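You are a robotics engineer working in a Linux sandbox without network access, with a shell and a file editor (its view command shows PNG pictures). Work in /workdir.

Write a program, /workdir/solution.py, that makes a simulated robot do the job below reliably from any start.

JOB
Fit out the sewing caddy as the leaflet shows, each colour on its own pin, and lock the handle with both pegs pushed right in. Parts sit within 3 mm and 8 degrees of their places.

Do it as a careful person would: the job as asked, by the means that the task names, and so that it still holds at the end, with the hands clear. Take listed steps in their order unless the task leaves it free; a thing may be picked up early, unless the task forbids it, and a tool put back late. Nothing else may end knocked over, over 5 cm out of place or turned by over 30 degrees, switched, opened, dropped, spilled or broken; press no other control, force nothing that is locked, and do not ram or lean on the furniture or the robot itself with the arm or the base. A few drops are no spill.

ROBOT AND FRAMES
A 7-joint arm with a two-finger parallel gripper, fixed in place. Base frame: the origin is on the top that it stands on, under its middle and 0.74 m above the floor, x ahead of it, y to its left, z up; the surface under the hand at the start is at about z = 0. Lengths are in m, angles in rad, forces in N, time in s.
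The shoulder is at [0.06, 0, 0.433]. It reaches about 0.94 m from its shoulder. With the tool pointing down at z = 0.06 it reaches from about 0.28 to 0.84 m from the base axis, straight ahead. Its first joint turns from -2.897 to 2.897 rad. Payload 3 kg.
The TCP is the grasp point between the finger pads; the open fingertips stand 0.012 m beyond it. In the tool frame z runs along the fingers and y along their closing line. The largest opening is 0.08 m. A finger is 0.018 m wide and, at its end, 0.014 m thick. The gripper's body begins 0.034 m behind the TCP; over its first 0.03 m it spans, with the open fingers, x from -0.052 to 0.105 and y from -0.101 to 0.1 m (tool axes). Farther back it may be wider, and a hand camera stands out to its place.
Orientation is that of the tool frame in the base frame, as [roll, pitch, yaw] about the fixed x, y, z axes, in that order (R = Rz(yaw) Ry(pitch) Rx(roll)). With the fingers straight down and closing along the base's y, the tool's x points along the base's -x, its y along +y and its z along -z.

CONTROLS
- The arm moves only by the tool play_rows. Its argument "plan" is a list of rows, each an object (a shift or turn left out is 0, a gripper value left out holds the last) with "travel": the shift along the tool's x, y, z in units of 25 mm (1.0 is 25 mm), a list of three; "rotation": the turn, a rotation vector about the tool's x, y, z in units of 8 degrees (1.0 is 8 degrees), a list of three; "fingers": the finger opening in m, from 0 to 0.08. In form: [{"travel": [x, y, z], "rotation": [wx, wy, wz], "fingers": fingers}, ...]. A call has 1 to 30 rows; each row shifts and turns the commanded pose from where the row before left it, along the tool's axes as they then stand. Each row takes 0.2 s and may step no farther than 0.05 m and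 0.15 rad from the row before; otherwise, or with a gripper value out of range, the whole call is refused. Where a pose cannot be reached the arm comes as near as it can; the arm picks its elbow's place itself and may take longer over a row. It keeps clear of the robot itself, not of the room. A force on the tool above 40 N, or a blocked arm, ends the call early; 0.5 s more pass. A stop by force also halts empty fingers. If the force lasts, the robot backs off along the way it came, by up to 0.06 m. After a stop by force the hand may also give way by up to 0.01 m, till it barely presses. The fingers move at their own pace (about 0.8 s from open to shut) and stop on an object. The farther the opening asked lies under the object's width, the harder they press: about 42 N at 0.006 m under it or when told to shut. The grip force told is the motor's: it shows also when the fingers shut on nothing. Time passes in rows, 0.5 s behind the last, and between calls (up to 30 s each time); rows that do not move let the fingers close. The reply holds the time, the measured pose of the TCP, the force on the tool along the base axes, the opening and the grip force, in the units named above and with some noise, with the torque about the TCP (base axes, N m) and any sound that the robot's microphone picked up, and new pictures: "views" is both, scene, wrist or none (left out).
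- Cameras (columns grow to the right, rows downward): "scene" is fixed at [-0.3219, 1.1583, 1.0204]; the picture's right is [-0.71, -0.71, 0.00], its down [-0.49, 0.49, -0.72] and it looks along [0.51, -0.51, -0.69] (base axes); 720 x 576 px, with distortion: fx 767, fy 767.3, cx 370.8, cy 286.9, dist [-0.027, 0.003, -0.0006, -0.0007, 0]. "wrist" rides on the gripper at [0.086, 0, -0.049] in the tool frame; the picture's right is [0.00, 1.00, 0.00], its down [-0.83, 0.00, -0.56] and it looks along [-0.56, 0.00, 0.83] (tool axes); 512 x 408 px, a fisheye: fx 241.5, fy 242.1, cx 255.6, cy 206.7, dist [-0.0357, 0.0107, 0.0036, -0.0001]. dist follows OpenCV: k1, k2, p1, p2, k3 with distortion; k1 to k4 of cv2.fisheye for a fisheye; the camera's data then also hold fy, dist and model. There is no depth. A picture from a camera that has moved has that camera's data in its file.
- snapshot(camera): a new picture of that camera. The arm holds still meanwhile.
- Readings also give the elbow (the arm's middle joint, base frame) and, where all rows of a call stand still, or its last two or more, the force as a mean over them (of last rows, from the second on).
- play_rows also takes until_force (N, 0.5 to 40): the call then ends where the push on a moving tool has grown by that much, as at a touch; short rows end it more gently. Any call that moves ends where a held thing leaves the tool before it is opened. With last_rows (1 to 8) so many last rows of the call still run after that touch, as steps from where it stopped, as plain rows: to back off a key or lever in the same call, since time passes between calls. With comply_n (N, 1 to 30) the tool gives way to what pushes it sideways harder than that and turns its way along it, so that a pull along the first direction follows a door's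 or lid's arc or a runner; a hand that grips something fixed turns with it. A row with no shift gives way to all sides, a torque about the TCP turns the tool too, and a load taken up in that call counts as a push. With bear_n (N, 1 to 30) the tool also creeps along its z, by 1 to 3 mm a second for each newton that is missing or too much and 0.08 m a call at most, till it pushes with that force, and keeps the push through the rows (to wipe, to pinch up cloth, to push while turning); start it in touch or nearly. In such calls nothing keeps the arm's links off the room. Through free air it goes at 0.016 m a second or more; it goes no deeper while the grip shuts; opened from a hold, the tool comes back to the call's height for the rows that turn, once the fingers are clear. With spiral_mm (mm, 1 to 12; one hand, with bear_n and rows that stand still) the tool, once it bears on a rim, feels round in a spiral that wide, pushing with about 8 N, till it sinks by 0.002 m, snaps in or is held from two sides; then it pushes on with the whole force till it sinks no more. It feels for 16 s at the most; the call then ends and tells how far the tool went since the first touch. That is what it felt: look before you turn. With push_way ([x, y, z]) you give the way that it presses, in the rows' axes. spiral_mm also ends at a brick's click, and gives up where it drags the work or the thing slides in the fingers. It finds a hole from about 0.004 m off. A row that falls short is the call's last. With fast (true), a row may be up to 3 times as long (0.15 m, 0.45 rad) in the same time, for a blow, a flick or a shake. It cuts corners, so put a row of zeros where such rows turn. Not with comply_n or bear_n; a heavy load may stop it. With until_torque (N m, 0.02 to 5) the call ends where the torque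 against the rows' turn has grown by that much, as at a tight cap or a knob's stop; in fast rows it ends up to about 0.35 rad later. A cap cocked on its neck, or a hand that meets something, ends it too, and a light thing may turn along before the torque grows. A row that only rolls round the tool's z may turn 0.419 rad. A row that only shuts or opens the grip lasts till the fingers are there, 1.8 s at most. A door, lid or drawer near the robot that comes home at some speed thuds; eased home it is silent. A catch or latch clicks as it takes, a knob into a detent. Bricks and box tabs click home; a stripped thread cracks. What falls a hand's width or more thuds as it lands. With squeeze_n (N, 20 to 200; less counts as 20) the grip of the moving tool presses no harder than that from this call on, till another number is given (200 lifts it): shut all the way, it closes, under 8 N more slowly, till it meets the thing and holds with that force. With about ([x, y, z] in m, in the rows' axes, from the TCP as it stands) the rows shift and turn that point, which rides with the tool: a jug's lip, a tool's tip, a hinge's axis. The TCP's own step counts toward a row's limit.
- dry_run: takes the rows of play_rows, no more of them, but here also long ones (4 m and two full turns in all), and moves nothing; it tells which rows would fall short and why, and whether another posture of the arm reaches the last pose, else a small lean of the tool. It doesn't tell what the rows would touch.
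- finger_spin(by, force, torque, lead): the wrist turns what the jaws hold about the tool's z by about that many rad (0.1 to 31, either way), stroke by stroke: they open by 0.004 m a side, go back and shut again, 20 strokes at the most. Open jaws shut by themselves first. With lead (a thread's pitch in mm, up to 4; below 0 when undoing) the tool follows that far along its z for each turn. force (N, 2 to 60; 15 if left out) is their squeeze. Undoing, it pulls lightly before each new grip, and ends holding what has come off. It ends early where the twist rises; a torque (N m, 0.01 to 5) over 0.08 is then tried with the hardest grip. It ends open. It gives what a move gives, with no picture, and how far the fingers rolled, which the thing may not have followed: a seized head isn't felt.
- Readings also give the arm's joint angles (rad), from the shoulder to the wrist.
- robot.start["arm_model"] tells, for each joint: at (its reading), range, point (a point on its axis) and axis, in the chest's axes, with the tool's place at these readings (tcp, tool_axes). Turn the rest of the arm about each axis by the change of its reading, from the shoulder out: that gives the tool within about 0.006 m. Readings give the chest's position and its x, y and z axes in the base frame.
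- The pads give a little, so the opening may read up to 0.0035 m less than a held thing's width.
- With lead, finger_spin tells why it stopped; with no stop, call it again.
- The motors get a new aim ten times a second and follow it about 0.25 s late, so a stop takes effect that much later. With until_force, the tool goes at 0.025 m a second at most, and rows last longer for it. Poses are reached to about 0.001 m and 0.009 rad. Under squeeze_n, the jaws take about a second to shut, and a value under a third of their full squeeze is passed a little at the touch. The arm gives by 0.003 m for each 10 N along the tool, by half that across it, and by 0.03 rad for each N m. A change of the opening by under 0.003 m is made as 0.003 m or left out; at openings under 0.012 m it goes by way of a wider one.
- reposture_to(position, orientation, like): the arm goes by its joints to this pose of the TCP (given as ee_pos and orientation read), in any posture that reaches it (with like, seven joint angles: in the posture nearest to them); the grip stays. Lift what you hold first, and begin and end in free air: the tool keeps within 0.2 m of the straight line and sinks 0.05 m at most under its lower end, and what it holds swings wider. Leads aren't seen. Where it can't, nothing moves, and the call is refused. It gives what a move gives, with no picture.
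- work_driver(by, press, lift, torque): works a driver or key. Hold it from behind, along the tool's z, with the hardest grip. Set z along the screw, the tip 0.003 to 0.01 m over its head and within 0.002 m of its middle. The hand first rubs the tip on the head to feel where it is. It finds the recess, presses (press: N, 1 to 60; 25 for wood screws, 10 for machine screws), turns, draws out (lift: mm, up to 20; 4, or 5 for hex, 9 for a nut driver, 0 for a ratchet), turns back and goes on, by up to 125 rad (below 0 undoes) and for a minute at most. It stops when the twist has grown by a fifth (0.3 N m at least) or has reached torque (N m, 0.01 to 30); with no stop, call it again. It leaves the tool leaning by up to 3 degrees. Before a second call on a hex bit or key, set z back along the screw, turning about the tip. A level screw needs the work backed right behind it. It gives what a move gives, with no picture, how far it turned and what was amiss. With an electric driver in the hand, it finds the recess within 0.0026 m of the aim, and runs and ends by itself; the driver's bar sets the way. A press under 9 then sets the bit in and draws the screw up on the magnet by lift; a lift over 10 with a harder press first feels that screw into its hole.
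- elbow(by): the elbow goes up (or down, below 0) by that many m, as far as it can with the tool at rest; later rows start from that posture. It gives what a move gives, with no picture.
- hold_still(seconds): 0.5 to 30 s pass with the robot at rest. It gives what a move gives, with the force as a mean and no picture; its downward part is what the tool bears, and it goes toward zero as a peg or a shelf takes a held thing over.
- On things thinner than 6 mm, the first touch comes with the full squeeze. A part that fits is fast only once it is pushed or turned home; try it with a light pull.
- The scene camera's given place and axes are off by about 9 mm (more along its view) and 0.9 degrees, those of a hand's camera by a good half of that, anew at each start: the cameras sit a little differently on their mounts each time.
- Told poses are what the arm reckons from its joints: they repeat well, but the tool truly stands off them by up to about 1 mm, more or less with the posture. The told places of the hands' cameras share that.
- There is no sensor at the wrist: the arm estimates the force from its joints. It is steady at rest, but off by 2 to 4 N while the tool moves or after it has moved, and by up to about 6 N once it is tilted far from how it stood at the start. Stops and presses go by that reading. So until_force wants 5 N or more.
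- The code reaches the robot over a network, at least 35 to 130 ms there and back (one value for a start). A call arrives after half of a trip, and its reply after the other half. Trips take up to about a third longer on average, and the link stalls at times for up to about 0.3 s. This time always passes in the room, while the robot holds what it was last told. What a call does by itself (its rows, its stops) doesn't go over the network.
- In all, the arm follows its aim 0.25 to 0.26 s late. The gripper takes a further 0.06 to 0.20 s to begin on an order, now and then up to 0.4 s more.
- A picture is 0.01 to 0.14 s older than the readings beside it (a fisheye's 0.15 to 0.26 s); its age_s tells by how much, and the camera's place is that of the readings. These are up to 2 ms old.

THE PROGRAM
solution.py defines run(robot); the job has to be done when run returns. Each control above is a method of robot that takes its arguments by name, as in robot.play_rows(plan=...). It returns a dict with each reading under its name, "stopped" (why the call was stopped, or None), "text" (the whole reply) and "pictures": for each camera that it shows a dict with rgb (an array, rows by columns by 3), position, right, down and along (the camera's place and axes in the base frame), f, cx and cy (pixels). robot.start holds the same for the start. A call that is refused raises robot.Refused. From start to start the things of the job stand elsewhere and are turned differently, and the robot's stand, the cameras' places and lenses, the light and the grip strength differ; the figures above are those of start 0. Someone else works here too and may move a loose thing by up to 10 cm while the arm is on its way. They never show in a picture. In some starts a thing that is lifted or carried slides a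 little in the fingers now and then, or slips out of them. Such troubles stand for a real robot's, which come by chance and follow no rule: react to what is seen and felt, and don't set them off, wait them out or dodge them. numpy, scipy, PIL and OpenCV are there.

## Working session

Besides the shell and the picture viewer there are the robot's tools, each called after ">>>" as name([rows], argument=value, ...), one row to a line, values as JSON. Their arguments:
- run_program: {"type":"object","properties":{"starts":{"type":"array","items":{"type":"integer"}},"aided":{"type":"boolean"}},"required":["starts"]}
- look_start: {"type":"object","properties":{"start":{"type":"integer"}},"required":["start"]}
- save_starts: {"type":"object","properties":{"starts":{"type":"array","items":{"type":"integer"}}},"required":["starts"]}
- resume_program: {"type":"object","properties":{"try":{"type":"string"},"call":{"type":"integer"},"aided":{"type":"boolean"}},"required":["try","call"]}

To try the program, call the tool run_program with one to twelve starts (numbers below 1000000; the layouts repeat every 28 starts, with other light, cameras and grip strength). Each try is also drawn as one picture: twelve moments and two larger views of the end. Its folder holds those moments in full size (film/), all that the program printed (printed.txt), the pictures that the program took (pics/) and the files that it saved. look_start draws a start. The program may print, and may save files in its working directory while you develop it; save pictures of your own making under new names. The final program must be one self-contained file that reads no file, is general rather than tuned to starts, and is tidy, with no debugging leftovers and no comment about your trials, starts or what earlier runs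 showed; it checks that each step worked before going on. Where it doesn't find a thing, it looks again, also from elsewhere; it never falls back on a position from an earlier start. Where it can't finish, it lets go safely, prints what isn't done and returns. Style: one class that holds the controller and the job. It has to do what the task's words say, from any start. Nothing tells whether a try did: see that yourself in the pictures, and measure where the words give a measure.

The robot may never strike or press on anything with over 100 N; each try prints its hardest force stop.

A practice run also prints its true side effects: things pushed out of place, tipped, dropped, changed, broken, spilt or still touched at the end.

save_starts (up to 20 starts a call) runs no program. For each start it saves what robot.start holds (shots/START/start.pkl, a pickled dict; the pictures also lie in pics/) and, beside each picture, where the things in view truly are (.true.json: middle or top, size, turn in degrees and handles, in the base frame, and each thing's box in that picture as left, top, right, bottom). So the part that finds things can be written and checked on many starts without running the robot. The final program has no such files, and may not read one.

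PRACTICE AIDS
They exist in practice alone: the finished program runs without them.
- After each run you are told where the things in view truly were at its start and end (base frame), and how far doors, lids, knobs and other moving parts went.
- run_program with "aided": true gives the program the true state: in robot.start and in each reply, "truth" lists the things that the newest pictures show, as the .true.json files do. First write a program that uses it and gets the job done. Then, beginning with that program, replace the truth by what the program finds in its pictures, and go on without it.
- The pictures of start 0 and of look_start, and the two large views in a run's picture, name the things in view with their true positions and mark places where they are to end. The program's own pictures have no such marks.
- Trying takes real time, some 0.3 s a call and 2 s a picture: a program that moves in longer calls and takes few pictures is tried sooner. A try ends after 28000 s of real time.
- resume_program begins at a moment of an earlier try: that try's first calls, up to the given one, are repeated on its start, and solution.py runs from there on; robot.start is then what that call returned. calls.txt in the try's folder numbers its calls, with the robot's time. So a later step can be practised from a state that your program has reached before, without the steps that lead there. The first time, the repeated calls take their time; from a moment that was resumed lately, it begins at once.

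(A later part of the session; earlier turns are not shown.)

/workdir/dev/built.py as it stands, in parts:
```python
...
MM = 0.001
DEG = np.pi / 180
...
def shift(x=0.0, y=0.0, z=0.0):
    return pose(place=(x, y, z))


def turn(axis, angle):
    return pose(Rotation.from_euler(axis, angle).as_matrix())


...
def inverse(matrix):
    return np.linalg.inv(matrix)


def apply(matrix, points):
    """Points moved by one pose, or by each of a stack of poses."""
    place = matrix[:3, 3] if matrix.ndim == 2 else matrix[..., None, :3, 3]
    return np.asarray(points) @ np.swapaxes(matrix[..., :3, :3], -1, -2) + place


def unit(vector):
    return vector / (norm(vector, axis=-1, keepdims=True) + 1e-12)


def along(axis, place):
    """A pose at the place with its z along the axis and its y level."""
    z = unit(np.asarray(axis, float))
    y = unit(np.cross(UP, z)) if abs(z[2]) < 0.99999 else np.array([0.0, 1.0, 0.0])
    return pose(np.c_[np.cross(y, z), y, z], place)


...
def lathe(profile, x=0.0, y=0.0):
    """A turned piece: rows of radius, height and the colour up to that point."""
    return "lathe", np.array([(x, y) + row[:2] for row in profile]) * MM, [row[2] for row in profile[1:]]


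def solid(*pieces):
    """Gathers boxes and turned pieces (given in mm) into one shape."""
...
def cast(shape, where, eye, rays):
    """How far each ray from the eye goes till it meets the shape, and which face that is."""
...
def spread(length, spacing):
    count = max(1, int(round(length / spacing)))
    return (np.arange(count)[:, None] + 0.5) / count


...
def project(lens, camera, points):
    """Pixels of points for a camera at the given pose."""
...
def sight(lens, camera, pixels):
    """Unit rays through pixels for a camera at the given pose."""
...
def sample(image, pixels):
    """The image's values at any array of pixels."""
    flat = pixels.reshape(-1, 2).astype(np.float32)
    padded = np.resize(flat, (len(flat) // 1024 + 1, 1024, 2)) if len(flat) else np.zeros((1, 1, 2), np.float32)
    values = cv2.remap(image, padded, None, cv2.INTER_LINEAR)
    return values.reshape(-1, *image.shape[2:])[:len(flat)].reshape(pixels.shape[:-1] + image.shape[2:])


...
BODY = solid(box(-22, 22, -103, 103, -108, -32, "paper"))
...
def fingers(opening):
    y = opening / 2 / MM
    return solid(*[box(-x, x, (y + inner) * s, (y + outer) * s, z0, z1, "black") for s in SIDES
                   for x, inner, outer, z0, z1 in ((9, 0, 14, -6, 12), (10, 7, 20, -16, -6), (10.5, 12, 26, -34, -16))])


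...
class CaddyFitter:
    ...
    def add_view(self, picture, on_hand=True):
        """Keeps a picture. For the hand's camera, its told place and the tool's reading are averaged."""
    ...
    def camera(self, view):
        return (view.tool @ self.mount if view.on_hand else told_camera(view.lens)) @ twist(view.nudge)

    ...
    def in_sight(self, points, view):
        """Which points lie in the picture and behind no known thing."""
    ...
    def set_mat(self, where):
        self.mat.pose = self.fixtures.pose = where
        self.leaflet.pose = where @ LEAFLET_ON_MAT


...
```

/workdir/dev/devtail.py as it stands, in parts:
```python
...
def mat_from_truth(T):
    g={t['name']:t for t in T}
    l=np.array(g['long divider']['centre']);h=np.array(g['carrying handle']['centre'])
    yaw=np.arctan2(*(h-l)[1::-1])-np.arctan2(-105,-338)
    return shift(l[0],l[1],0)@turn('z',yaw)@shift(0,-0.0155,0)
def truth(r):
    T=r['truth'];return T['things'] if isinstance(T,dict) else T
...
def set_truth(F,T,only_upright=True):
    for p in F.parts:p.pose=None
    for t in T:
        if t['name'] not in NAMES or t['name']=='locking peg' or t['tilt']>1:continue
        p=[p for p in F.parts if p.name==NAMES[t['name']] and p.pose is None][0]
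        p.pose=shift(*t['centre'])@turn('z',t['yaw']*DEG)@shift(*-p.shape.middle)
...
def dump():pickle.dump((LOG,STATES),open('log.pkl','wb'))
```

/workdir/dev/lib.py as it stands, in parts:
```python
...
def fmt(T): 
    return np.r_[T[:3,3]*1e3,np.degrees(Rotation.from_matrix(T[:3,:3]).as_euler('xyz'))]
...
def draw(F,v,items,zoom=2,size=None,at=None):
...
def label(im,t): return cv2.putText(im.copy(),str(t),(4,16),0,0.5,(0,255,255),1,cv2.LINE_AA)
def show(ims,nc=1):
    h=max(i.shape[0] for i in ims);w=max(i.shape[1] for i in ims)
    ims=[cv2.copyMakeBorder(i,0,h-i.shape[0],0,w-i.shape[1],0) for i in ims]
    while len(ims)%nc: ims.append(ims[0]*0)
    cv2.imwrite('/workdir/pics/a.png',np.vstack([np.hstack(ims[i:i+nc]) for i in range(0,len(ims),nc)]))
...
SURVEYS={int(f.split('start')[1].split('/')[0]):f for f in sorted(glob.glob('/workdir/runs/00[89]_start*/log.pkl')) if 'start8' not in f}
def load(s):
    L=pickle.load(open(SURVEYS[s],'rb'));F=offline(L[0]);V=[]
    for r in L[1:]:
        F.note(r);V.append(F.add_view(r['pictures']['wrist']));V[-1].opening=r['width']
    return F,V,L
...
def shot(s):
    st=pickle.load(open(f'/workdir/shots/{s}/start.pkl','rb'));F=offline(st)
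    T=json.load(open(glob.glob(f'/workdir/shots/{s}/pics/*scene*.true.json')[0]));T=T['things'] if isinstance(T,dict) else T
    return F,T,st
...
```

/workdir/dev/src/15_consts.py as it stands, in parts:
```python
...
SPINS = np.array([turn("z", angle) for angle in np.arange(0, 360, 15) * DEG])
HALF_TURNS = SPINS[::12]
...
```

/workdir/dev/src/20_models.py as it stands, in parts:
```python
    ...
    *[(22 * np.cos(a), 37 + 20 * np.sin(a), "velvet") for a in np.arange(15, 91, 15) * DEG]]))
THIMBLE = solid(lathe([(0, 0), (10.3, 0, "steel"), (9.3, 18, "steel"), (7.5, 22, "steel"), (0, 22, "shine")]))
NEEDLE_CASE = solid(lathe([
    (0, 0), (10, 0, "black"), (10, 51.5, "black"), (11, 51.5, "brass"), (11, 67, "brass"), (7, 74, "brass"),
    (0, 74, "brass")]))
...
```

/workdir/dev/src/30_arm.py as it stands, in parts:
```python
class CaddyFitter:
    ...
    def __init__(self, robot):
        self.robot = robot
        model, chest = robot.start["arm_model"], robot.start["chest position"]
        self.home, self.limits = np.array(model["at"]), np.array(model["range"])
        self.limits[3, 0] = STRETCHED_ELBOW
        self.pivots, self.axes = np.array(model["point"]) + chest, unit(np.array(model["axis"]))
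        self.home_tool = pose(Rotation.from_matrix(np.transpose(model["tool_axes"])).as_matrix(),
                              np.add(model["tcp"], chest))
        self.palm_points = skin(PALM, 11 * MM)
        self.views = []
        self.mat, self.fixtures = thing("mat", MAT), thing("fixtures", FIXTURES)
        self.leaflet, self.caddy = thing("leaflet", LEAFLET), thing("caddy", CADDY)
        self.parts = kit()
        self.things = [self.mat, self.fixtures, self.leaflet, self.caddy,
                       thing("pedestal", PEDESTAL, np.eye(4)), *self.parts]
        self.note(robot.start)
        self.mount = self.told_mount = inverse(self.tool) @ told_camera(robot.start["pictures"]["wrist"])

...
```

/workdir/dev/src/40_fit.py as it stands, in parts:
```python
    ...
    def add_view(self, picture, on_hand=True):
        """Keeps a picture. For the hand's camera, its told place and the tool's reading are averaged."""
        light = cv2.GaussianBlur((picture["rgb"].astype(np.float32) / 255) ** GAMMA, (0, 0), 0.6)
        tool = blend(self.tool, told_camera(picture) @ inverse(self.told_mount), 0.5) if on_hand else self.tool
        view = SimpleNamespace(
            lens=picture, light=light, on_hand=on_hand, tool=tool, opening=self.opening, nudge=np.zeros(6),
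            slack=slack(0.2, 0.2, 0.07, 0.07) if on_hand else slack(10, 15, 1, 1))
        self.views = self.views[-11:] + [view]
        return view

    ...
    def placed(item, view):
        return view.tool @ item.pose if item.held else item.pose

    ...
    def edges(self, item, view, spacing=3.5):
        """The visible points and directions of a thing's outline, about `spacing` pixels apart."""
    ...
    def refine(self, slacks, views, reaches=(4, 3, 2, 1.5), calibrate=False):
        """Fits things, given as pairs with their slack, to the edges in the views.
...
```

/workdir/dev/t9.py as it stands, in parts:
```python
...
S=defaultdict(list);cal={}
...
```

View /workdir/pics/a.png

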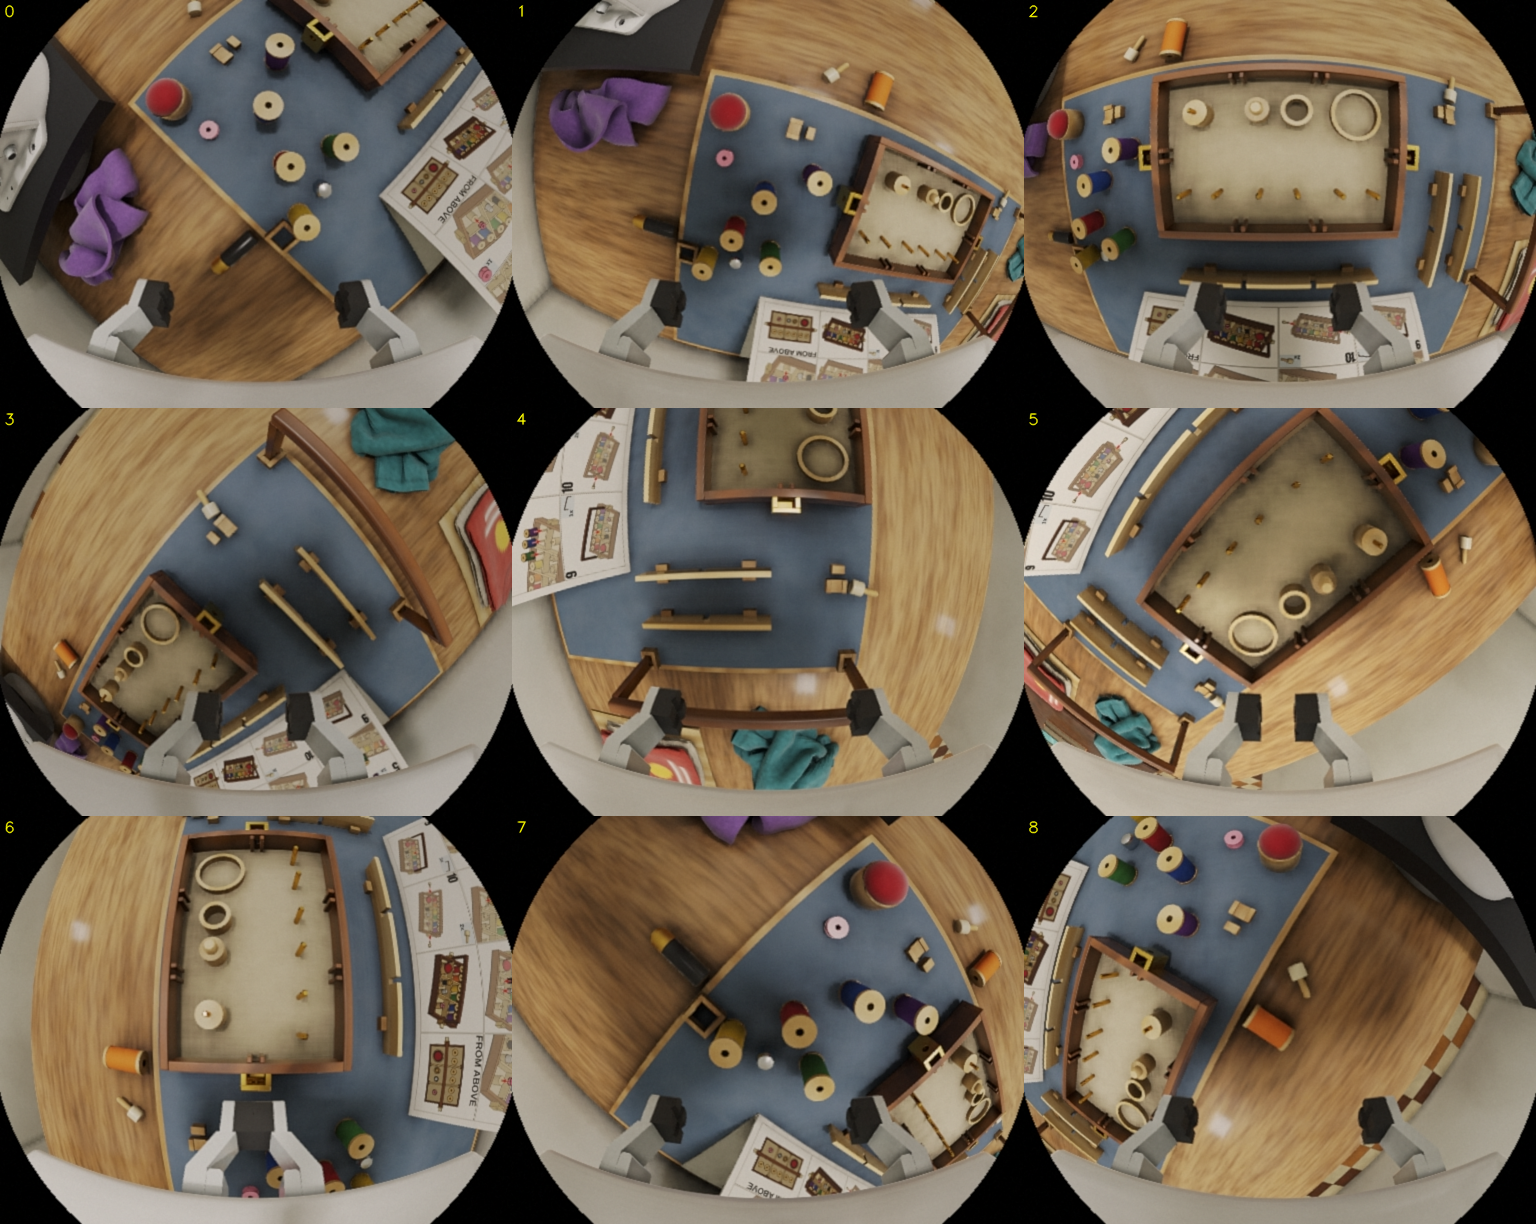

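```bash
cd /workdir/dev; cat t9.py; cat > t22.py <<'EOF'
from lib import *
C=pickle.load(open('cal0.pkl','rb'));S={}
def tone(light):
    l=np.log(light+0.004);return np.stack([l[...,0]-l[...,1],l[...,2]-l[...,1],np.log(light.mean(-1)+0.004)],-1)
for s in SURVEYS:
    F,V,L=load(s);T=truth(L[0]);F.mount=C[s][0];F.caddy.pose=C[s][1];F.set_mat(mat_from_truth(T));set_truth(F,T)
    acc={}
    for v in V:
        cam=F.camera(v);px=np.stack(np.meshgrid(np.arange(0,512,2.),np.arange(0,408,2.)),-1).reshape(-1,2);rays=sight(v.lens,cam,px)
        best=np.full(len(px),np.inf);lab=np.full(len(px),'',object)
        for t,sh,w in [(t,t.shape,t.pose) for t in F.things if t.pose is not None]+[(None,BODY,v.tool),(None,fingers(v.opening),v.tool)]:
            d,f=cast(sh,w,cam[:3,3],rays);m=d<best;best[m]=d[m]
            lab[m]=[('' if t is None or t.name=='pedestal' else (t.name[:3]+'-' if t.name in('fixtures','needle case') else '')+sh.colours[k]) for k in f[m]]
        ok=(best<.42)&(norm(px-(255.6,206.7),axis=1)<.95*v.lens['f']);tn=sample(tone(v.light),px)
        for c in set(lab[ok]):
            m=cv2.erode(((lab==c)&ok).reshape(204,256).astype(np.uint8),np.ones((2,2)) if c in('steel','shine','pink','brass','nee-brass') else np.ones((3,3))).ravel()>0
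            if c and m.any():acc.setdefault(c,[]).append(tn[m])
    ref=np.median(np.vstack(acc['mat']),0);print(s,ref,'per view',np.array([np.median(a,0)[2] for a in acc['mat']]), 'paper',np.median(np.vstack(acc['paper']),0)-ref)
    for c,a in acc.items():
        a=np.vstack(a)-ref;S.setdefault(c,[]).append(a[np.random.randint(len(a),size=1500)])
for c,a in S.items():
    x=np.vstack(a);m=np.array([np.median(k,0) for k in a])
    print('%-10s'%c,len(a),'r',np.percentile(x[:,0],[8,50,92]),'b',np.percentile(x[:,1],[8,50,92]),'v',np.percentile(x[:,2],[8,50,92]),'between',m.std(0))
pickle.dump(S,open('tones.pkl','wb'))
EOF
OMP_NUM_THREADS=1 python t22.py
```

```text
from lib import *
from collections import defaultdict
S=defaultdict(list);cal={}
for s in sorted(SURVEYS):
    F,V,L=load(s);T=truth(L[0]);M=mat_from_truth(T)@shift(y=.0025);F.set_mat(M);F.caddy.pose=C=caddy_truth(T)
    # coarse pad search
    g=np.arange(-15,15.1,1.5)*MM;G=np.stack(np.meshgrid(g,g,g),-1).reshape(-1,1,3);sc=0
    for v in V[:4]:
        P,t=pad_edges(v.opening);out=np.repeat([[0,0,1],[0,1,0],[-1,0,0],[0,0,1],[0,-1,0],[-1,0,0]],8,0)*MM;im=np.log(v.light.sum(2)+.02)
        sc=sc+(sample(im,project(v.lens,F.mount,P+out-G))-sample(im,project(v.lens,F.mount,P-out-G))).mean(1)
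    F.mount=shift(*G[sc.argmax(),0])@F.mount
    F.refine([],V[:4],(3,2),True)
    F.refine([(F.caddy,slack(3,2,2,1))],V,(5,4,3,2,1.5),True)
    set_truth(F,T);C1=inverse(C)@F.caddy.pose
    F.refine([(F.mat,slack(3,.5,.2,.2))],V,(4,3,2))
    print(s,G[sc.argmax(),0]*1e3,'mount',fmt(inverse(F.told_mount)@F.mount),'dcaddy',fmt(C1),'nud',(np.std([v.nudge for v in V],0)*1e3).round(1).max(),'dmat',fmt(inverse(M)@F.mat.pose)[:3],flush=True)
    cal[s]=F.mount,F.mat.pose,F.caddy.pose
    for vi,v in enumerate(V):
        px=np.stack(np.meshgrid(np.arange(0,512,2.),np.arange(0,280,2.)),-1);cam=F.camera(v);rays=sight(v.lens,cam,px).reshape(-1,3)
        best=np.full(len(rays),np.inf);lab=np.full(len(rays),-1);names=[]
        for o in F.obstacles():
            if o.name in('pedestal',):continue
            d,f=cast(o.shape,o.pose,cam[:3,3],rays);k=d<best;best[k]=d[k]
            nm=[('table' if c=='wood' else 'wall') if o.name=='fixtures' else c for c in o.shape.colours]
            for c in nm:
                if c not in names:names.append(c)
            lab[k]=np.array([names.index(c) for c in nm])[f[k]]
        lab=lab.reshape(px.shape[:2]).astype(np.float32);ok=(cv2.erode(lab,np.ones((3,3)))==cv2.dilate(lab,np.ones((3,3))))&(norm(px-(256,206),axis=2)<240)
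        rgb=cv2.GaussianBlur(v.lens['rgb'].astype(np.float32),(0,0),0.8)[:280:2,::2]
        for i,c in enumerate(names):
            x=rgb[ok&(lab==i)]
            if len(x):S[c].append(np.c_[x,np.full(len(x),s),np.full(len(x),vi)][np.random.permutation(len(x))[:300]])
pickle.dump(cal,open('cal0.pkl','wb'));pickle.dump({c:np.vstack(x) for c,x in S.items()},open('cols.pkl','wb'))
0 [-0.23  0.09 -1.15] per view [-1.16 -1.37 -0.86 -1.14 -1.3  -1.1  -0.92 -1.27 -1.08] paper [ 0.24 -0.22  0.63]
1 [-0.24  0.2  -1.14] per view [-1.09 -1.21 -0.86 -1.22 -1.44 -1.62 -0.94 -1.14 -1.11] paper [ 0.25 -0.27  0.67]
10 [-0.14  0.12 -1.62] per view [-1.59 -1.71 -1.32 -1.87 -1.8  -1.54 -1.39 -1.65 -1.58] paper [ 0.23 -0.26  0.79]
11 [-0.13 -0.01 -1.63] per view [-1.62 -1.86 -1.35 -1.77 -1.7  -1.62 -1.16 -1.89 -1.58] paper [ 0.23 -0.22  0.69]
12 [-0.33  0.15 -1.67] per view [-1.7  -1.88 -1.34 -1.74 -1.89 -2.09 -1.39 -1.81 -1.51] paper [ 0.29 -0.29  0.72]
14 [-0.22  0.1  -1.62] per view [-1.54 -1.79 -1.34 -1.77 -1.67 -1.57 -1.36 -1.94 -1.56] paper [ 0.26 -0.28  0.83]
15 [-0.26  0.22 -1.53] per view [-1.52 -1.72 -1.29 -1.59 -1.79 -1.6  -1.11 -1.73 -1.41] paper [ 0.3 -0.3  0.7]
16 [-0.15  0.09 -2.19] per view [-2.19 -2.42 -1.84 -2.36 -2.29 -2.33 -1.96 -2.26 -2.11] paper [ 0.24 -0.27  0.85]
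17 [-0.21  0.13 -1.86] per view [-1.83 -1.87 -1.56 -1.94 -2.14 -2.01 -1.59 -1.91 -1.81] paper [ 0.27 -0.28  0.85]
4 [-0.15  0.15 -1.4 ] per view [-1.47 -1.5  -1.16 -1.51 -1.52 -1.45 -1.24 -1.58 -1.22] paper [ 0.22 -0.25  0.7 ]
5 [-0.18  0.09 -1.48] per view [-1.36 -1.53 -1.38 -1.77 -1.6  -1.54 -1.3  -1.64 -1.37] paper [ 0.21 -0.23  0.58]
6 [-0.21  0.08 -1.34] per view [-1.35 -1.24 -1.17 -1.55 -1.54 -1.51 -1.22 -1.34 -1.25] paper [ 0.25 -0.25  0.65]
7 [-0.2   0.1  -1.21] per view [-1.15 -1.02 -1.35 -1.49 -1.3  -1.02 -1.26] paper [ 0.23 -0.22  0.56]
paper      13 r [0.2  0.26 0.57] b [-0.76 -0.27 -0.15] v [-0.55  0.7   1.12] between [0.03 0.03 0.1 ]
nee-black  11 r [-0.07  0.44  0.67] b [-0.81 -0.38  0.04] v [-3.   -2.12 -1.13] between [0.25 0.26 0.35]
nee-brass  11 r [0.51 0.71 1.04] b [-1.97 -1.71 -1.04] v [-1.37 -0.67  0.21] between [0.03 0.03 0.09]
walnut     13 r [-0.03  0.4   0.92] b [-0.95 -0.56  0.03] v [-1.5  -0.05  0.67] between [0.04 0.05 0.05]
pink       11 r [0.35 0.53 0.98] b [-0.09 -0.03  0.04] v [-0.06  0.81  1.05] between [0.14 0.02 0.21]
yellow     13 r [0.58 0.63 0.68] b [-2.33 -2.12 -1.88] v [-1.44 -0.83 -0.29] between [0.01 0.07 0.19]
orange     12 r [1.31 1.43 1.58] b [-1.69 -1.43 -1.2 ] v [-1.53 -0.87 -0.35] between [0.06 0.11 0.17]
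green      11 r [-0.68 -0.56 -0.41] b [-1.39 -1.22 -1.08] v [-2.09 -1.61 -1.1 ] between [0.04 0.07 0.12]
purple     13 r [0.85 0.98 1.09] b [0.69 0.9  1.05] v [-2.16 -1.58 -1.05] between [0.04 0.09 0.17]
fix-wood   13 r [0.4  0.61 0.75] b [-0.96 -0.84 -0.6 ] v [-0.76  0.21  0.68] between [0.04 0.03 0.08]
mat        13 r [-0.06  0.    0.6 ] b [-0.72 -0.    0.06] v [-1.2  -0.01  0.75] between [0.   0.   0.01]
wood       13 r [0.25 0.5  0.66] b [-1.02 -0.8  -0.22] v [-0.93 -0.03  0.88] between [0.03 0.03 0.06]
felt       13 r [-0.04  0.05  0.71] b [-0.75 -0.04  0.05] v [-1.4  -0.34  0.19] between [0.08 0.08 0.07]
brass      13 r [-0.06 -0.02  0.24] b [-0.24  0.02  0.06] v [-0.94  0.    0.4 ] between [0.01 0.01 0.08]
fix-paper  13 r [0.2  0.24 0.28] b [-0.34 -0.3  -0.21] v [0.39 0.63 0.87] between [0.03 0.04 0.13]
velvet     12 r [1.38 2.09 2.43] b [-0.18 -0.05  0.05] v [-0.64 -0.26  0.04] between [0.04 0.01 0.05]
shine      9 r [0.18 0.21 0.24] b [-0.31 -0.23 -0.14] v [0.39 0.71 1.18] between [0.01 0.03 0.13]
steel      9 r [-0.07  0.14  0.33] b [-0.31 -0.08  0.09] v [-1.69 -0.74  0.48] between [0.07 0.07 0.23]
blue       13 r [-0.45 -0.33 -0.14] b [0.71 0.91 1.04] v [-1.82 -1.25 -0.77] between [0.04 0.04 0.11]
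red        13 r [1.8  2.12 2.37] b [-0.3  -0.15 -0.05] v [-2.03 -1.49 -0.94] between [0.04 0.03 0.15]
```

```bash
cd /workdir/dev; sed -i 's/F.caddy.pose=C\[s\]\[1\];F.set_mat(mat_from_truth(T))/F.caddy.pose=C[s][2];F.set_mat(C[s][1])/' t22.py; OMP_NUM_THREADS=1 python t22.py | grep -E "^(walnut|wood|felt|brass|mat|black|paper) "; cat > t23.py <<'EOF'
from lib import *
def tone(light):
    l=np.log(light+0.004);return np.stack([l[...,0]-l[...,1],l[...,2]-l[...,1],np.log(light.mean(-1)+0.004)],-1)
for s in range(32):
    F,T,st=shot(s);M=mat_from_truth(T);o=[]
    v=F.add_view(st['pictures']['scene'],False);tn=tone(v.light)
    P=apply(M,np.array([(x,y,9) for x in range(-300,-150,10) for y in list(range(-180,-130,10))+list(range(60,200,10))])*MM)
    m=np.median(sample(tn,project(v.lens,F.camera(v),P)),0)
    f=tn.reshape(-1,3);b=f[(f[:,2]>np.percentile(f[:,2],60))];b=b[norm(b[:,:2],axis=1)<.45];w=np.median(b,0)
    blue=f[:,1]-f[:,0]
    print(s,m,'white',w,'rel',m-w,end=' | ' if s%2==0 else '\n')
EOF
OMP_NUM_THREADS=1 python t23.py
```

```text
walnut     13 r [0.6  0.77 0.95] b [-0.99 -0.77 -0.47] v [-1.84 -0.67  0.38] between [0.03 0.01 0.15]
paper      13 r [0.23 0.29 0.61] b [-0.78 -0.3  -0.19] v [-0.49  0.8   1.22] between [0.03 0.02 0.1 ]
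mat        13 r [-0.04 -0.    0.05] b [-0.06 -0.    0.03] v [-0.94  0.    0.36] between [0.   0.   0.01]
felt       13 r [0.28 0.36 0.43] b [-0.71 -0.57 -0.4 ] v [-0.25  0.63  1.04] between [0.03 0.03 0.09]
wood       13 r [0.34 0.53 0.66] b [-1.07 -0.87 -0.54] v [-0.91  0.09  1.  ] between [0.02 0.03 0.08]
brass      13 r [0.31 0.57 1.05] b [-1.89 -1.29 -0.57] v [-1.96 -0.25  0.86] between [0.07 0.09 0.13]
0 [-0.34  0.16 -1.33] white [-0.09 -0.05 -0.58] rel [-0.25  0.2  -0.75] | 1 [-0.18  0.18 -1.48] white [ 0.06 -0.07 -0.63] rel [-0.24  0.26 -0.85]
2 [ 0.04 -0.3  -1.74] white [-0.01 -0.18 -0.72] rel [ 0.05 -0.12 -1.02] | 3 [-0.28  0.08 -1.53] white [-0.03 -0.14 -0.73] rel [-0.25  0.22 -0.8 ]
4 [-0.25  0.2  -1.23] white [-0.02 -0.05 -0.45] rel [-0.23  0.25 -0.77] | 5 [-0.19  0.07 -1.4 ] white [ 0.01 -0.14 -0.56] rel [-0.2   0.21 -0.83]
6 [ 0.01 -0.17 -1.4 ] white [ 0.02 -0.14 -0.65] rel [-0.01 -0.03 -0.74] | 7 [ 0.   -0.06 -1.47] white [ 0.01 -0.08 -0.43] rel [-0.    0.02 -1.04]
8 [-0.26  0.17 -1.4 ] white [-0.01 -0.09 -0.51] rel [-0.25  0.26 -0.89] | 9 [-0.27  0.19 -1.57] white [-0.01 -0.08 -0.76] rel [-0.27  0.27 -0.81]
10 [-0.19  0.16 -1.45] white [ 0.04 -0.1  -0.61] rel [-0.23  0.25 -0.85] | 11 [-0.2   0.06 -1.51] white [ 0.02 -0.15 -0.62] rel [-0.22  0.21 -0.89]
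12 [-0.23  0.1  -1.6 ] white [ 0.02 -0.15 -0.63] rel [-0.25  0.25 -0.98] | 13 [-0.23  0.12 -1.45] white [-0.01 -0.11 -0.69] rel [-0.22  0.23 -0.76]
14 [-0.21  0.12 -1.59] white [ 0.04 -0.15 -0.7 ] rel [-0.25  0.27 -0.89] | 15 [-0.31  0.22 -1.61] white [-0.02 -0.08 -0.73] rel [-0.29  0.29 -0.88]
16 [-0.24  0.14 -1.63] white [ 0.01 -0.13 -0.7 ] rel [-0.25  0.27 -0.94] | 17 [-0.26  0.16 -1.63] white [ 0.01 -0.13 -0.6 ] rel [-0.27  0.29 -1.04]
18 [-0.25  0.15 -1.54] white [ 0.   -0.11 -0.7 ] rel [-0.26  0.25 -0.84] | 19 [-0.23  0.15 -1.02] white [ 0.01 -0.07 -0.43] rel [-0.24  0.22 -0.6 ]
20 [-0.1   0.05 -0.98] white [ 0.08 -0.13 -0.13] rel [-0.18  0.18 -0.85] | 21 [-0.28  0.13 -1.42] white [-0.05 -0.08 -0.53] rel [-0.23  0.22 -0.9 ]
22 [-0.22  0.1  -1.17] white [-0.05 -0.08 -0.55] rel [-0.17  0.18 -0.62] | 23 [-0.16  0.04 -1.72] white [ 0.02 -0.17 -0.64] rel [-0.18  0.2  -1.07]
24 [-0.04 -0.03 -1.58] white [ 0.07 -0.17 -0.62] rel [-0.11  0.14 -0.96] | 25 [ 0.01 -0.12 -1.35] white [-0.01 -0.12 -0.41] rel [ 0.03  0.   -0.94]
26 [-0.22  0.2  -1.49] white [ 0.05 -0.1  -0.65] rel [-0.27  0.29 -0.84] | 27 [-0.12  0.11 -1.3 ] white [ 0.14 -0.15 -0.48] rel [-0.26  0.26 -0.82]
28 [ 0.07 -0.15 -1.22] white [ 0.07 -0.16 -0.61] rel [-0.    0.01 -0.61] | 29 [-0.33  0.22 -1.58] white [-0.03 -0.06 -0.67] rel [-0.3   0.28 -0.91]
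30 [-0.32  0.29 -1.8 ] white [-0.05 -0.04 -0.83] rel [-0.27  0.33 -0.97] | 31 [-0.16  0.03 -1.47] white [ 0.05 -0.16 -0.57] rel [-0.21  0.19 -0.89]
```

```bash
cd /workdir/dev; cat > t24.py <<'EOF'
from lib import *
C=pickle.load(open('cal0.pkl','rb'));ims=[]
for s,nm in ((0,'steel thimble'),(5,'steel thimble'),(7,'steel thimble'),(11,'steel thimble'),(12,'steel thimble'),(15,'wound bobbin'),(17,'wound bobbin'),(7,'pincushion'),(4,'locking peg'),(6,'locking peg')):
    F,V,L=load(s);T=truth(L[0]);F.mount=C[s][0];t=[t for t in T if t['name']==nm][0];c=np.array(t['centre'])
    W=sorted([v for v in V if F.in_sight(c[None],v)[0]],key=lambda v:norm(F.camera(v)[:3,3]-c))[:4]
    for v in (W*4)[:4]:ims.append(label(draw(F,v,[],3.5 if nm!='pincushion' else 2,170,c),'%d t%d z%d'%(s,t['tilt'],c[2]*1e3)))
show(ims,8)
EOF
OMP_NUM_THREADS=1 python t24.py
```

```text
(no output)
```

View /workdir/pics/a.png

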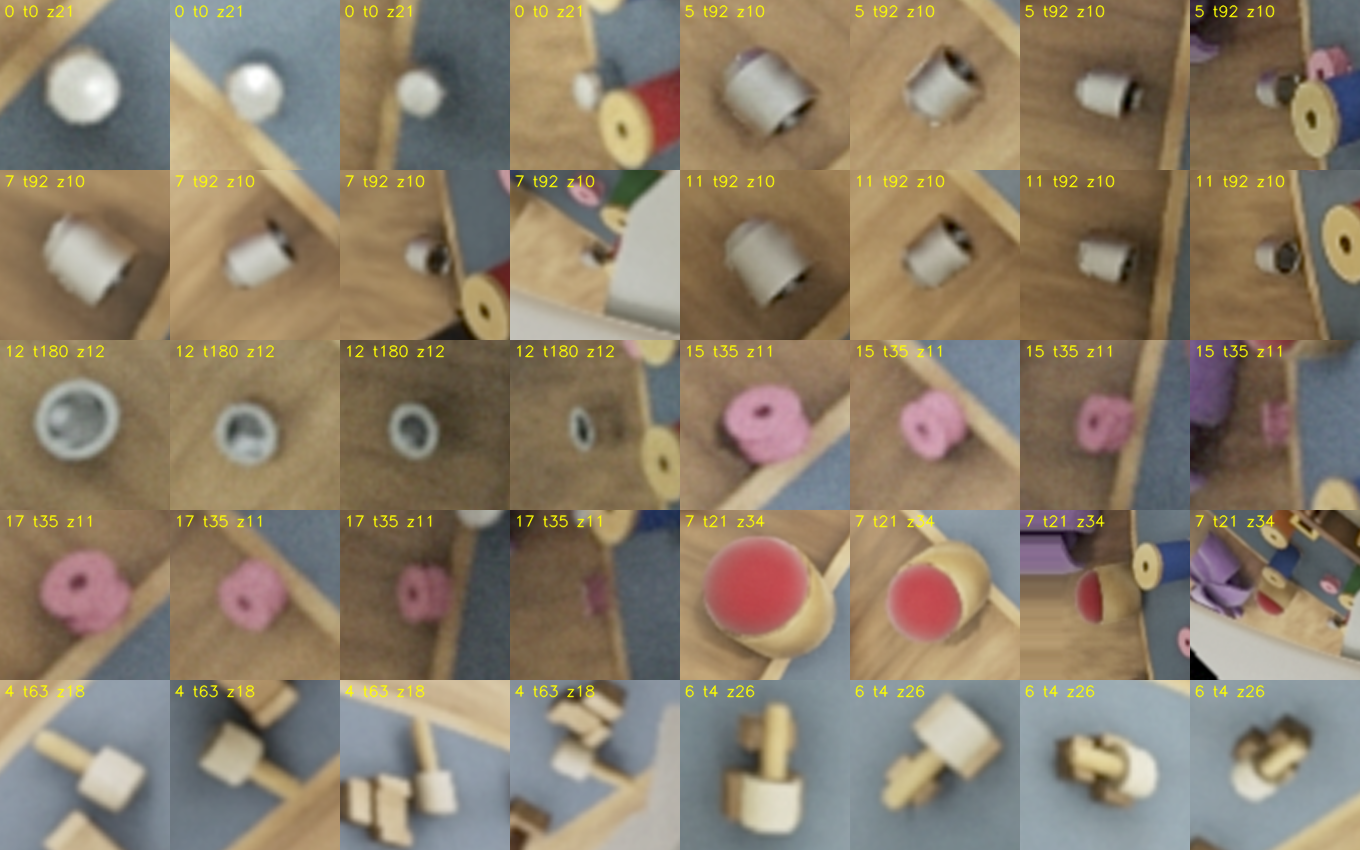

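```bash
cd /workdir/dev
cat > src/12_colour.py <<'EOF'
# ---------------------------------------------------------------- colours

# Logarithms of red to green, blue to green and brightness, less the mat's: the middle, then the spread.
COLOURS = dict(
    mat=(0, 0, 0, 0.1, 0.1, 0.8), paper=(0.27, -0.28, 0.8, 0.12, 0.12, 0.7),
    felt=(0.36, -0.57, 0.55, 0.1, 0.15, 0.8), wood=(0.52, -0.85, 0.1, 0.18, 0.25, 1.1),
    walnut=(0.77, -0.77, -0.6, 0.18, 0.25, 1.1), brass=(0.65, -1.5, -0.4, 0.35, 0.5, 1.2),
    black=(0.35, -0.35, -2.1, 0.4, 0.45, 0.8), red=(2.1, -0.15, -1.4, 0.4, 0.2, 0.8),
    orange=(1.35, -1.43, -0.5, 0.28, 0.35, 1), yellow=(0.63, -2.1, -0.7, 0.17, 0.35, 1),
    green=(-0.56, -1.22, -1.2, 0.22, 0.28, 1), blue=(-0.33, 0.9, -1.1, 0.24, 0.28, 1),
    purple=(0.98, 0.9, -1.4, 0.22, 0.28, 1), velvet=(2, -0.05, -0.25, 0.5, 0.15, 0.55),
    pink=(0.75, -0.03, 0.5, 0.35, 0.12, 0.7), steel=(0.2, -0.18, -0.2, 0.17, 0.2, 1.2),
    shine=(0.23, -0.25, 0.5, 0.11, 0.13, 0.7), hollow=(0.25, -0.25, -1.2, 0.2, 0.25, 1),
    cream=(0.31, -0.45, 0.7, 0.09, 0.14, 0.7))


def tones_of(light):
    red, green, blue = np.moveaxis(np.log(light + 0.004), -1, 0)
    return np.dstack([red - green, blue - green, np.log(light.mean(2) + 0.004)])


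def mat_tone(tones):
    """The mat's tone in a picture, found by way of the white things in it."""
    tones = tones[::2, ::2].reshape(-1, 3)
    white = tones[(tones[:, 2] > np.percentile(tones[:, 2], 60)) & (norm(tones[:, :2], axis=1) < 0.45)]
    tone = np.median(white, 0) - COLOURS["paper"][:3]
    for width in (0.2, 0.15, 0.1):
        near = tones[(norm((tones - tone)[:, :2], axis=1) < width) & (np.abs(tones - tone)[:, 2] < 1.2)]
        tone = np.median(near, 0) if len(near) > 500 else tone
    return tone


def likeness(tones, colours):
    return np.exp(-0.5 * (((tones - colours[..., :3]) / colours[..., 3:]) ** 2).sum(-1))


def grain_of(light):
    """How clearly an edge runs through each pixel, as the cosine and sine of twice its direction."""
    dx, dy = (cv2.Sobel(np.log(light + 0.02), -1, *order, scale=1 / 8) for order in ((1, 0), (0, 1)))
    xx, yy, xy = (dx * dx).sum(2), (dy * dy).sum(2), (dx * dy).sum(2)
    return cv2.GaussianBlur(np.dstack([yy - xx, -2 * xy]) / (xx + yy + 0.01)[..., None], (0, 0), 1.2)


EOF
python - <<'EOF'
import re
p='src/40_fit.py';s=open(p).read()
s=s.replace('''        view = SimpleNamespace(
            lens=picture, light=light, on_hand=on_hand, tool=tool, opening=self.opening, nudge=np.zeros(6),
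            slack=slack(0.2, 0.2, 0.07, 0.07) if on_hand else slack(10, 15, 1, 1))
''','''        tones = tones_of(light)
        if on_hand not in self.tints:
            self.tints[on_hand] = mat_tone(tones)
        view = SimpleNamespace(
            lens=picture, light=light, tones=tones - self.tints[on_hand], grain=grain_of(light), on_hand=on_hand,
            tool=tool, opening=self.opening, nudge=np.zeros(6),
            slack=slack(0.2, 0.2, 0.07, 0.07) if on_hand else slack(10, 15, 1, 1))
''')
open(p,'w').write(s)
p='src/30_arm.py';s=open(p).read()
s=s.replace("        self.views = []\n","        self.views, self.tints = [], {}\n")
open(p,'w').write(s)
p='src/20_models.py';s=open(p).read()
s=s.replace('''THIMBLE = solid(lathe([(0, 0), (10.3, 0, "steel"), (9.3, 18, "steel"), (7.5, 22, "steel"), (0, 22, "shine")]))''',
'''THIMBLE = solid(lathe([
    (0, 16), (8.2, 16, "hollow"), (8.2, 0, "hollow"), (10.3, 0, "steel"), (9.6, 19, "steel"), (7.5, 22.5, "steel"),
    (0, 23, "shine")]))''')
open(p,'w').write(s)
EOF
cat > src/42_find.py <<'EOF'
    # ------------------------------------------------------------ finding

    def agreement(self, item, views, offsets=np.zeros((1, 3)), by_edges=0.5):
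        """How well the views show the thing, from 0 to 1, with its pose shifted by each of the offsets."""
        colours = np.array([COLOURS[name] for name in item.shape.colours])
        edge, colour, count = np.zeros(len(offsets)), np.zeros(len(offsets)), 0
        for view in views:
            camera, where = self.camera(view), self.placed(item, view)
            eye, middle = camera[:3, 3], apply(where, item.shape.middle)
            points, tangents = self.edges(item, view, max(2.5, 60 * item.shape.radius))
            rays = unit(apply(along(middle - eye, middle), DISC * item.shape.radius) - eye)
            depth, faces = cast(item.shape, where, eye, rays)
            spots, faces = eye + rays[faces >= 0] * depth[faces >= 0, None], faces[faces >= 0]
            seen = self.in_sight(spots, view)
            if len(points) < 5 or seen.sum() < 3:
                continue
            dx, dy = unit(project(view.lens, camera, points + 1e-5 * tangents) - project(view.lens, camera, points)).T
            grain = sample(view.grain, project(view.lens, camera, points + offsets[:, None]))
            tones = sample(view.tones, project(view.lens, camera, spots[seen] + offsets[:, None]))
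            edge += (grain * np.c_[dx * dx - dy * dy, 2 * dx * dy]).sum((1, 2))
            colour += likeness(tones, colours[faces[seen]]).mean(1) * len(points)
            count += len(points)
        item.shown = count
        return (np.maximum(edge, 0) ** by_edges * colour ** (1 - by_edges)) / (count + 10)

    def best_of(self, item, views, guesses, step, layers=(0,), keep=3):
        """Tries the guesses, each shifted over a grid of this step, and gives the best poses."""
        offsets = np.array(list(product(range(-3, 4), range(-3, 4), layers))) * step
        tried = []
        for item.pose in guesses:
            scores = self.agreement(item, views, offsets, 0.5 if step < 8 * MM else 0)
            tried.append((scores.max(), shift(*offsets[scores.argmax()]) @ item.pose))
        return [where for _, where in sorted(tried, key=lambda pair: -pair[0])[:keep]]

    def polish(self, item, views, guesses, freedom):
        """Fits the thing from each guess and keeps the best; gives its agreement."""
        fitted = []
        for item.pose in guesses:
            self.refine([(item, freedom)], views, (5, 4, 3, 2))
            fitted.append((self.agreement(item, views)[0], item.pose))
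        score, item.pose = max(fitted, key=lambda pair: pair[0])
        return score

    def peaks(self, colour, views, heights, blur, count):
        """The places, clear of known things, where the views agree most on a colour."""
        grid = np.stack(np.meshgrid(*GROUND, heights, indexing="ij"), -1)
        points = apply(np.eye(4) if self.mat.pose is None else self.mat.pose, grid.reshape(-1, 3))
        votes, voters = 0, 0.5
        for view in views:
            seen = self.in_sight(points, view)
            tones = sample(view.tones, project(view.lens, self.camera(view), points))
            votes, voters = votes + seen * likeness(tones, np.array(COLOURS[colour])), voters + seen
        votes = cv2.GaussianBlur((votes / voters).reshape(grid.shape[:3]).max(2), (0, 0), blur / CELL).ravel()
        points, found = points[::len(heights)], []
        for _ in range(count):
            found.append(points[votes.argmax()])
            votes[norm(points - found[-1], axis=1) < max(20 * MM, 2 * blur)] = -1
        return found

    def find_large(self, item, views, places, turns, step):
        """Finds a large thing that stands flat near one of the places, by ever finer searches."""
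        guesses, angle = [place @ turned for place in places for turned in turns], 15 * DEG
        while step > 2 * MM:
            best = self.best_of(item, views, guesses, step)
            step, angle = step / 3, angle / 3
            guesses = [where @ turn("z", angle * k) for where in best for k in (-1, 0, 1)]
        return best
EOF
cat >> src/15_consts.py <<'EOF'
DISC = np.array([(x, y, 0) for x, y in product(np.linspace(-1, 1, 21), repeat=2) if np.hypot(x, y) < 1.01])
CELL = 6 * MM
GROUND = np.arange(-0.45, 0.55, CELL), np.arange(-0.5, 0.26, CELL)


EOF
cat > t25.py <<'EOF'
from lib import *
# mat from the scene picture
for s in eval(sys.argv[1]):
    F,T,st=shot(s);M=mat_from_truth(T);t0=time.time()
    v=F.add_view(st['pictures']['scene'],False);cam=F.camera(v)
    like=likeness(v.tones,np.array(COLOURS['mat']));px=np.argwhere(like>.6)[::10,::-1];r=sight(v.lens,cam,px.astype(float))
    P=cam[:3,3]-r*(cam[2,3]/r[:,2:]);c=np.median(P,0)
    best=F.find_large(F.mat,[v],[shift(*c[:2])],SPINS[:12],.06)
    sc=[]
    for w in best[0]@HALF_TURNS:
        F.set_mat(w);sc.append(F.agreement(F.leaflet,[v],by_edges=0)[0])
    F.set_mat((best[0]@HALF_TURNS)[np.argmax(sc)])
    print(s,F.tints[False],'c',(apply(inverse(M),c)*1e3).round(),'err',fmt(inverse(M)@F.mat.pose)[[0,1,5]],np.array(sc),F.agreement(F.mat,[v]),'%.1fs'%(time.time()-t0),flush=True)
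EOF
OMP_NUM_THREADS=1 python t25.py "range(32)"
```

```text
0 [-0.36  0.18 -1.41] c [-203.  -51.    0.] err [-463.31 -284.16   25.  ] [0.   0.02] [0.16] 0.2s
1 [-0.2   0.21 -1.47] c [-212.  -54.    0.] err [-429.61 -309.78  -89.44] [0.02 0.  ] [0.09] 0.2s
2 [-0.26  0.13 -1.77] c [-268. -102.    0.] err [-513.54 -327.75   77.07] [0.01 0.11] [0.14] 0.2s
3 [-0.27  0.09 -1.57] c [-163.  -47.    0.] err [-427.29 -297.82   24.44] [0.   0.01] [0.16] 0.2s
4 [-0.25  0.22 -1.31] c [-164.  -81.    0.] err [-403.98 -305.91  -82.22] [0.   0.03] [0.02] 0.2s
5 [-0.18  0.07 -1.47] c [-176.  -38.    0.] err [-443.09 -298.19 -153.89] [0.1  0.02] [0.15] 0.2s
6 [-0.22  0.07 -1.36] c [-166.  -41.    0.] err [-423.36 -258.55   16.67] [0.   0.05] [0.15] 0.2s
7 [-0.23  0.13 -1.63] c [-106.    5.    0.] err [-372.9  -253.04  -88.89] [0.   0.14] [0.08] 0.2s
8 [-0.27  0.18 -1.5 ] c [-205.  -33.    0.] err [-449.01 -297.77  -97.78] [0.08 0.  ] [0.12] 0.2s
9 [-0.27  0.2  -1.65] c [-170.  -46.    0.] err [-430.26 -288.14   24.44] [0.   0.01] [0.12] 0.2s
10 [-0.2   0.17 -1.44] c [-186.  -80.    0.] err [-412.96 -335.14  -86.67] [0.03 0.  ] [0.09] 0.2s
11 [-0.2   0.07 -1.55] c [-219.  -85.    0.] err [-435.02 -311.39  -85.56] [0.   0.04] [0.01] 0.2s
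12 [-0.24  0.11 -1.64] c [-197.  -49.    0.] err [-415.18 -271.45 -114.44] [0.01 0.  ] [0.08] 0.2s
13 [-0.24  0.14 -1.49] c [-229.  -95.    0.] err [-467.34 -307.81  -90.11] [0.   0.04] [0.] 0.2s
14 [-0.21  0.13 -1.61] c [-192.  -24.    0.] err [-420.8  -252.5  -114.44] [0.02 0.  ] [0.06] 0.2s
15 [-0.32  0.24 -1.59] c [-178.  -83.    0.] err [-384.66 -298.9  -110.  ] [0.02 0.01] [0.1] 0.2s
16 [-0.24  0.14 -1.68] c [-190.  -23.    0.] err [-443.65 -240.39 -140.56] [0.06 0.  ] [0.14] 0.2s
17 [-0.25  0.17 -1.75] c [-214.  -59.    0.] err [-451.7  -289.63 -100.56] [0.02 0.01] [0.04] 0.2s
18 [-0.28  0.17 -1.53] c [-199.  -74.    0.] err [-425.87 -304.92 -101.11] [0.02 0.  ] [0.1] 0.2s
19 [-0.24  0.16 -1.11] c [-181. -110.    0.] err [-443.34 -338.61   29.44] [0.   0.01] [0.14] 0.2s
20 [-0.11  0.06 -1.13] c [-153.   -4.    0.] err [-408.56   -8.6     2.78] [0.01 0.24] [0.24] 0.2s
21 [-0.3   0.15 -1.5 ] c [-203.  -15.    0.] err [-450.22 -201.22   29.85] [0.01 0.01] [0.14] 0.2s
22 [-0.23  0.11 -1.27] c [-233.  -76.    0.] err [-450.52 -289.78  -82.22] [0.04 0.  ] [0.] 0.2s
23 [-0.25  0.13 -1.71] c [-202.  -56.    0.] err [-461.64 -315.74  -82.78] [0.03 0.  ] [0.04] 0.2s
24 [-0.17  0.11 -1.53] c [-198.  -91.    0.] err [-411.3  -338.16 -107.22] [0.01 0.  ] [0.] 0.2s
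25 [-0.27  0.13 -1.36] c [-234.  -86.    0.] err [-487.11 -325.88  -92.78] [0.01 0.  ] [0.12] 0.2s
26 [-0.25  0.23 -1.48] c [-210.  -63.    0.] err [-476.86 -305.49  -85.56] [0.04 0.  ] [0.] 0.2s
27 [-0.11  0.11 -1.37] c [-207.  -25.    0.] err [-431.72 -262.77 -143.89] [0.12 0.  ] [0.16] 0.2s
28 [-0.15  0.03 -1.78] c [160. -89.   0.] err [ 388.52 -308.76   91.67] [0.01 0.  ] [0.16] 0.2s
29 [-0.34  0.23 -1.7 ] c [-222.  -21.    0.] err [-434.96 -234.61  -85.  ] [0.03 0.  ] [0.03] 0.2s
30 [-0.34  0.31 -1.8 ] c [-210.  -22.    0.] err [-468.8  -270.54  -97.93] [0.01 0.  ] [0.08] 0.2s
31 [-0.16  0.04 -1.46] c [-173.  -41.    0.] err [-437.87 -269.94   16.67] [0.   0.01] [0.09] 0.2s
```

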